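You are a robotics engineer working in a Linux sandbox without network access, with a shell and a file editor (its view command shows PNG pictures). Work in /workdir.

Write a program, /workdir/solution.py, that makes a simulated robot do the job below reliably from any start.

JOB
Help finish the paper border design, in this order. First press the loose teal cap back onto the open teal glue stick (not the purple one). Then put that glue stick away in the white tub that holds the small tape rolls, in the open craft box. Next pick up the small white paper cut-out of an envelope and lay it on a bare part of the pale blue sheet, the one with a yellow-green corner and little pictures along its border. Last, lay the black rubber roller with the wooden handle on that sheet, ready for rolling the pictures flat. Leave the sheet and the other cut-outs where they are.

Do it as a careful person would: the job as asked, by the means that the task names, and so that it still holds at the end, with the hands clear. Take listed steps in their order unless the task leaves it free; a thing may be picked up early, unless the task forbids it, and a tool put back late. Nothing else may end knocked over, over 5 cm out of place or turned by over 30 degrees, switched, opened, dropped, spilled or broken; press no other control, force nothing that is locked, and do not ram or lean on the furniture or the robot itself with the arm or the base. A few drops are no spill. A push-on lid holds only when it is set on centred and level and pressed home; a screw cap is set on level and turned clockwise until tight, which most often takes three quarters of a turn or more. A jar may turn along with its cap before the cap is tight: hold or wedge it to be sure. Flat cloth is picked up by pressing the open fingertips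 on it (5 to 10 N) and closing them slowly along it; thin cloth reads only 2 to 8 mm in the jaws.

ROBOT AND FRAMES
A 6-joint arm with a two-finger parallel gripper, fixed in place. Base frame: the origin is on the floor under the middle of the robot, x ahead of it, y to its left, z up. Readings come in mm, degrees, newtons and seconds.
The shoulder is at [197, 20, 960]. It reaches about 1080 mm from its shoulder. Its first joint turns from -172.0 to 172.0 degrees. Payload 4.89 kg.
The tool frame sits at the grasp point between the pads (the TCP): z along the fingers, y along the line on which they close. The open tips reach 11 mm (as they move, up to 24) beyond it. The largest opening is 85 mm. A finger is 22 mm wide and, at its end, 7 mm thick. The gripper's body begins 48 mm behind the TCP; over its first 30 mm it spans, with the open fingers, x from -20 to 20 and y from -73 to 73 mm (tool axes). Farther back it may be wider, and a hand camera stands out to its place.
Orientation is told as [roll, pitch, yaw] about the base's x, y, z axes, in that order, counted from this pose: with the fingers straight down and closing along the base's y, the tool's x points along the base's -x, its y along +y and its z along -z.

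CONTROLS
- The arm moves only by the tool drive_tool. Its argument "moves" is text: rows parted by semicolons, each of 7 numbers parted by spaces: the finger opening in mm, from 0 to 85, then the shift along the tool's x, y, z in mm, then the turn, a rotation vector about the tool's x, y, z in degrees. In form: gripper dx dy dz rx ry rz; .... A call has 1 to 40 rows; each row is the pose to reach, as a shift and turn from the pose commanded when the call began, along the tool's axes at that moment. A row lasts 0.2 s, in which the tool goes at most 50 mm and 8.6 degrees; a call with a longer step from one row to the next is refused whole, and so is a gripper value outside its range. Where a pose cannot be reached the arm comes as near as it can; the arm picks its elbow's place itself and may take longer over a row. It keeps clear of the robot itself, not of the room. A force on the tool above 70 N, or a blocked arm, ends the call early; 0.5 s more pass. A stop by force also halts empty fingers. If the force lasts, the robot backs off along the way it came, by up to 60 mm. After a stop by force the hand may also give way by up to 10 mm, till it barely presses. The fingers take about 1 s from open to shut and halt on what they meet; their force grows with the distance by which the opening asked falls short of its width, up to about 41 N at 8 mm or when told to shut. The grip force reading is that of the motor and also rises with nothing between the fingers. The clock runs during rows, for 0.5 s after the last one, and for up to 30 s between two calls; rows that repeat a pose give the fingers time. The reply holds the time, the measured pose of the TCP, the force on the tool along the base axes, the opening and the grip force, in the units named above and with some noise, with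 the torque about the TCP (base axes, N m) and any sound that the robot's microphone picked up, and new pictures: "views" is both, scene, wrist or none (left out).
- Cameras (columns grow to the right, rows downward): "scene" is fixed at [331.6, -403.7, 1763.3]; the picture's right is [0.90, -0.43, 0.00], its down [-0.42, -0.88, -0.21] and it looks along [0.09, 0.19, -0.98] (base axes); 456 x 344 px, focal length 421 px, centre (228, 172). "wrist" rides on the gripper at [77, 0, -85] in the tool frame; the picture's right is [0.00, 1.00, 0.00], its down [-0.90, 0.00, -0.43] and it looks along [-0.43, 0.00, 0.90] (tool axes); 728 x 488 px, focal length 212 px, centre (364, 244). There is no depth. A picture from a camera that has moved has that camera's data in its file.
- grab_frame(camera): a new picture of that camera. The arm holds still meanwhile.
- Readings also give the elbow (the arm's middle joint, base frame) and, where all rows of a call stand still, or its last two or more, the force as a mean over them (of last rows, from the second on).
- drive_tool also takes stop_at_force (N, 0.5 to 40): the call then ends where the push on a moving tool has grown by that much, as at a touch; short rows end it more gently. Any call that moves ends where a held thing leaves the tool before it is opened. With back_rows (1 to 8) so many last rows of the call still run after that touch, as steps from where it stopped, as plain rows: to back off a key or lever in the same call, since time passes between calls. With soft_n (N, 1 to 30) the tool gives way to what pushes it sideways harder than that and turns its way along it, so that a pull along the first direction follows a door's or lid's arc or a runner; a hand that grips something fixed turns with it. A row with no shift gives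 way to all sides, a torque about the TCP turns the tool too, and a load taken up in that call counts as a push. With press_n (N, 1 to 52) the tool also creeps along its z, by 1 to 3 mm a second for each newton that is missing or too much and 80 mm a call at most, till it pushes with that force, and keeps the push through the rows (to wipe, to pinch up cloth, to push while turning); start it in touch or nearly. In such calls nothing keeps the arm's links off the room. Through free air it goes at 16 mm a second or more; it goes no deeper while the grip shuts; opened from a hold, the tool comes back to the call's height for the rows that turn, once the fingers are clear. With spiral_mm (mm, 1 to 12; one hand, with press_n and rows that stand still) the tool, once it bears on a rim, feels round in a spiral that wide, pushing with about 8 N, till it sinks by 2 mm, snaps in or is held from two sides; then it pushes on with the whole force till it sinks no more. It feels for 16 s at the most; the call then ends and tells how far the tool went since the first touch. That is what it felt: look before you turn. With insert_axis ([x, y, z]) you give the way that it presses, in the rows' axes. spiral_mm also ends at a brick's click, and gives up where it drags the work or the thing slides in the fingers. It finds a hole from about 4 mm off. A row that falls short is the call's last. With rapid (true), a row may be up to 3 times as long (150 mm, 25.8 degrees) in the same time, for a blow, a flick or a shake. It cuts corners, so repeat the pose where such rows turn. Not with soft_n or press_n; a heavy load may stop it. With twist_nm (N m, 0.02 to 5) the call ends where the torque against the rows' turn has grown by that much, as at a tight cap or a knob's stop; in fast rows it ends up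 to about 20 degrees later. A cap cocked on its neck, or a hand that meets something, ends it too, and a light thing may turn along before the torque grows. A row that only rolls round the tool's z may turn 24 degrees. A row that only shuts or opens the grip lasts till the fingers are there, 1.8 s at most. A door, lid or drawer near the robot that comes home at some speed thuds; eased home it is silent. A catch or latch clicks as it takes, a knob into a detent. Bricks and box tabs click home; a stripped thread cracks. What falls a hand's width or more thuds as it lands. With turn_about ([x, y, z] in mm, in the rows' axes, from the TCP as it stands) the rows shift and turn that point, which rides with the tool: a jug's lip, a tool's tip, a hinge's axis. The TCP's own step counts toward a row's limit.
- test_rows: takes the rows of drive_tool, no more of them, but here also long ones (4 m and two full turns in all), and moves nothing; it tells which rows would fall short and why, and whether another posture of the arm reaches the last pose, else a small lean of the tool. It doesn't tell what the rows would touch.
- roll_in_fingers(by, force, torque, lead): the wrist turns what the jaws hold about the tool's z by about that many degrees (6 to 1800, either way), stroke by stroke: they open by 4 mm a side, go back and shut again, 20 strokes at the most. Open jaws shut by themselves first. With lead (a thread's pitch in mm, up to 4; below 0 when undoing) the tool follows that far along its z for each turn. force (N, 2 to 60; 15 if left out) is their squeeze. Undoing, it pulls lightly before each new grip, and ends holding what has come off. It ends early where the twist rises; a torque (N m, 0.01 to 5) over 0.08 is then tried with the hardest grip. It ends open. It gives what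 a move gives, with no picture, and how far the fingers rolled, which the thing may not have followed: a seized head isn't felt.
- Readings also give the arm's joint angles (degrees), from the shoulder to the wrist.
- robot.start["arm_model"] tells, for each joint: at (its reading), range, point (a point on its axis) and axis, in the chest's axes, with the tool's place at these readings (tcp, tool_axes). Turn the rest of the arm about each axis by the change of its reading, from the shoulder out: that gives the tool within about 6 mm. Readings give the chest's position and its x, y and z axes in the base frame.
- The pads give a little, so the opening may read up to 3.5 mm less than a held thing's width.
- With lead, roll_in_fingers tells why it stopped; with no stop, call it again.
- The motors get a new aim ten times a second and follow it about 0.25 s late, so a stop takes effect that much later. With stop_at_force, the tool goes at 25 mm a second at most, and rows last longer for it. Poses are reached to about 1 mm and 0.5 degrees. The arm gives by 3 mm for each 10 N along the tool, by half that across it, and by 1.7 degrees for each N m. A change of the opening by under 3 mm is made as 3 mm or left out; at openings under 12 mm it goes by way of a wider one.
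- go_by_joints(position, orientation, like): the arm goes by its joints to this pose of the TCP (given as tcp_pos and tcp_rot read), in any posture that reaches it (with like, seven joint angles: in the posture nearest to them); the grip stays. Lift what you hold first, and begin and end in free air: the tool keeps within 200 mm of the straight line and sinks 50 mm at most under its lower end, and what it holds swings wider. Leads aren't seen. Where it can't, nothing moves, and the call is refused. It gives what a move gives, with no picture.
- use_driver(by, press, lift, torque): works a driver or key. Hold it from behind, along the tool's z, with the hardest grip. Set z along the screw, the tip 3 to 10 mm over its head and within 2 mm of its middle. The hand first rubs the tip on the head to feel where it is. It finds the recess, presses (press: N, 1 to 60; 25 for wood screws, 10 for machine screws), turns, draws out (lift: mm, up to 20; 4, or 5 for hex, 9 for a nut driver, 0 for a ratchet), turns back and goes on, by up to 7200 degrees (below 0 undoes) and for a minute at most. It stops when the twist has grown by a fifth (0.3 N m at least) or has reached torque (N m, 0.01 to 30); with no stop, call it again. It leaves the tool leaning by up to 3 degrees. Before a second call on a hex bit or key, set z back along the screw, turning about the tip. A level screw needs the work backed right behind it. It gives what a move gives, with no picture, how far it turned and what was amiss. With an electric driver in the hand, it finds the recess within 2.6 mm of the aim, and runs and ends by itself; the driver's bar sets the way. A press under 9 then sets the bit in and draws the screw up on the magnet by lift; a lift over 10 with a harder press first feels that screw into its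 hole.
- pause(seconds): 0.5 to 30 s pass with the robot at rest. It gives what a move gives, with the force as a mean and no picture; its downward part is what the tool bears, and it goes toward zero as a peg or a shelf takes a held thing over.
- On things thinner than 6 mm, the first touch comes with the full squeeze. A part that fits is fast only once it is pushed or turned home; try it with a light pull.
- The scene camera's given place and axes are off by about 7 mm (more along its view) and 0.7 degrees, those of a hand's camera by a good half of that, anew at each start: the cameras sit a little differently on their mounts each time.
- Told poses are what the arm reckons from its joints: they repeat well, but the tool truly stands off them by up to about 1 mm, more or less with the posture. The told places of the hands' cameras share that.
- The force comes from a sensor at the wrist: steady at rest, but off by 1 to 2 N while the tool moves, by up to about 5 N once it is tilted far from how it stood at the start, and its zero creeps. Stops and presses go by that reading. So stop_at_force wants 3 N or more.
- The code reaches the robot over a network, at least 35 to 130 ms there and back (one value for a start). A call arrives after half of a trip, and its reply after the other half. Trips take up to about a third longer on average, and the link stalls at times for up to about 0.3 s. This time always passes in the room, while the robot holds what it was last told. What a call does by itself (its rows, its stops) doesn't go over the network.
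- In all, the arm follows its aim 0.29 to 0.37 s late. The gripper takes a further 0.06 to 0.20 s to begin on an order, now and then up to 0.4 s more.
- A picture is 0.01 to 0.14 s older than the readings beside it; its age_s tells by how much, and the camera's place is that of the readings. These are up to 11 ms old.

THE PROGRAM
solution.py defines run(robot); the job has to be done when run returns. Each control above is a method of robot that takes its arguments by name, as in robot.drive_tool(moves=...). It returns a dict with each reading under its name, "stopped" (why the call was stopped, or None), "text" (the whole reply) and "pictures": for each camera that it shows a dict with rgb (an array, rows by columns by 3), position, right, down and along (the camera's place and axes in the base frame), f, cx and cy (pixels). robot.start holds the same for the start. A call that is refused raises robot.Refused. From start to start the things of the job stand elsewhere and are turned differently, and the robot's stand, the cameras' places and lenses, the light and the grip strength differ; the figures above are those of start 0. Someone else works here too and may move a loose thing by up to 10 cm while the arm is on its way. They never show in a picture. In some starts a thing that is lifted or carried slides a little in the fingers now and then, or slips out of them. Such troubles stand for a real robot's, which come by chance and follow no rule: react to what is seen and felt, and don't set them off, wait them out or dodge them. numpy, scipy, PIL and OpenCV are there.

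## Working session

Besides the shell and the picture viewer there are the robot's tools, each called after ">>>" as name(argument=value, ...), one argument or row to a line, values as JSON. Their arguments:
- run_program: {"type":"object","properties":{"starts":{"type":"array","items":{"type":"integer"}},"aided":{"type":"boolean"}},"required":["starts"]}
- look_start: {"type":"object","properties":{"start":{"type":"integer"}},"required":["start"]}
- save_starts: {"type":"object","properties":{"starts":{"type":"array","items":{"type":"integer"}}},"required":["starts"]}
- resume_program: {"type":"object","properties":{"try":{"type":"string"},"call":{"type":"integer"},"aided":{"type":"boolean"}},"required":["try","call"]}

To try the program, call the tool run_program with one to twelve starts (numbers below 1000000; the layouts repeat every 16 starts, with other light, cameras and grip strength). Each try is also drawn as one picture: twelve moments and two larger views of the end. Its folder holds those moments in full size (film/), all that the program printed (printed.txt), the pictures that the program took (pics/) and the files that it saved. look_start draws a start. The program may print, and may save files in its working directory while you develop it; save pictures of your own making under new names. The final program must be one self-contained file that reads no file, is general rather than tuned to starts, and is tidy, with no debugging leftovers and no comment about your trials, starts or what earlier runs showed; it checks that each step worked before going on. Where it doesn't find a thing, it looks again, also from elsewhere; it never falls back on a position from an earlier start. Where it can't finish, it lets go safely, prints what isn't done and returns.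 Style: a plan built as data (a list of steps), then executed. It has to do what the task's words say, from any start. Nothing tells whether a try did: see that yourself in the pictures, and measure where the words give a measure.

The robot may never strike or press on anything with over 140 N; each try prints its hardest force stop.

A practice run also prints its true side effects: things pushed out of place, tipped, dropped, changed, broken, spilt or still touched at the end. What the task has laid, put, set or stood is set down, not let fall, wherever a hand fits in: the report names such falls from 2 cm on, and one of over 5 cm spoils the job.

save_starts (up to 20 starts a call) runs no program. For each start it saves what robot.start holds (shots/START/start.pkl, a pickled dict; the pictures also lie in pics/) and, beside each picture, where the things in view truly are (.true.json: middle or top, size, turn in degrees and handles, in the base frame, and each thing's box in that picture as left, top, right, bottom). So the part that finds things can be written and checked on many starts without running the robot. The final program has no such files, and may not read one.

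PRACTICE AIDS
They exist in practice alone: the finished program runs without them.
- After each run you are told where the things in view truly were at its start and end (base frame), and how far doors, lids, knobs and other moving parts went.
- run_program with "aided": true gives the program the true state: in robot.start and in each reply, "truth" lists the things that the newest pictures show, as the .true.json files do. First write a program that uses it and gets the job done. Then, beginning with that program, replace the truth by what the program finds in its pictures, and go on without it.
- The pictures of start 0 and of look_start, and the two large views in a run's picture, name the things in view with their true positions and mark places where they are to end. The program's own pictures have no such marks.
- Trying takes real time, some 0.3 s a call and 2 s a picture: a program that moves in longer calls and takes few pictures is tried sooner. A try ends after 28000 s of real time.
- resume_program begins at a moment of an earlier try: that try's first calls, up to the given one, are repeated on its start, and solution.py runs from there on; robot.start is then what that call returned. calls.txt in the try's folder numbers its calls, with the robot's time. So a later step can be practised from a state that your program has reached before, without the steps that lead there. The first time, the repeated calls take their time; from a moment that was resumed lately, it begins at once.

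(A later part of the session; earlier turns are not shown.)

View /workdir/v/end039.png

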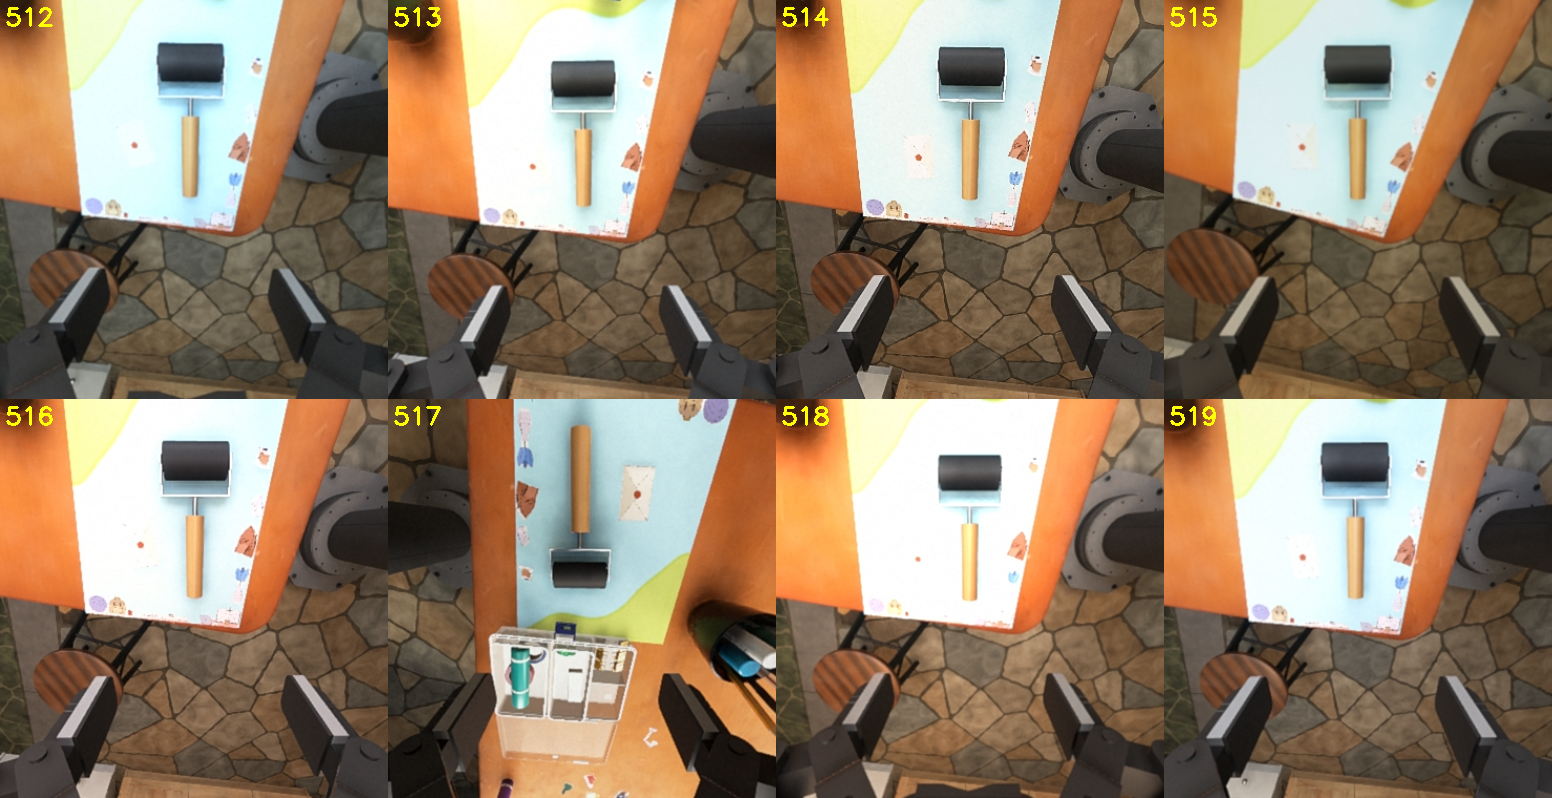

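View /workdir/v/tub039.png

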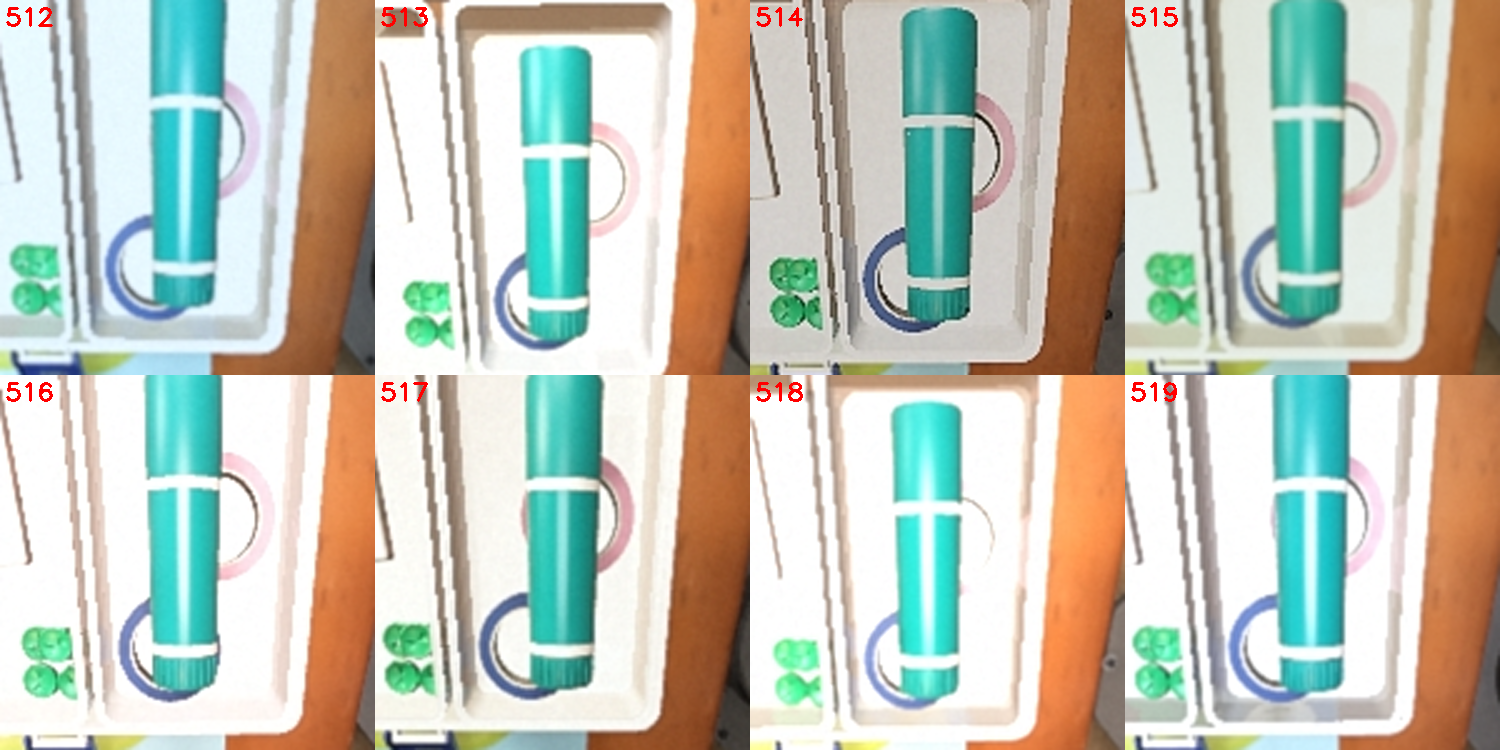

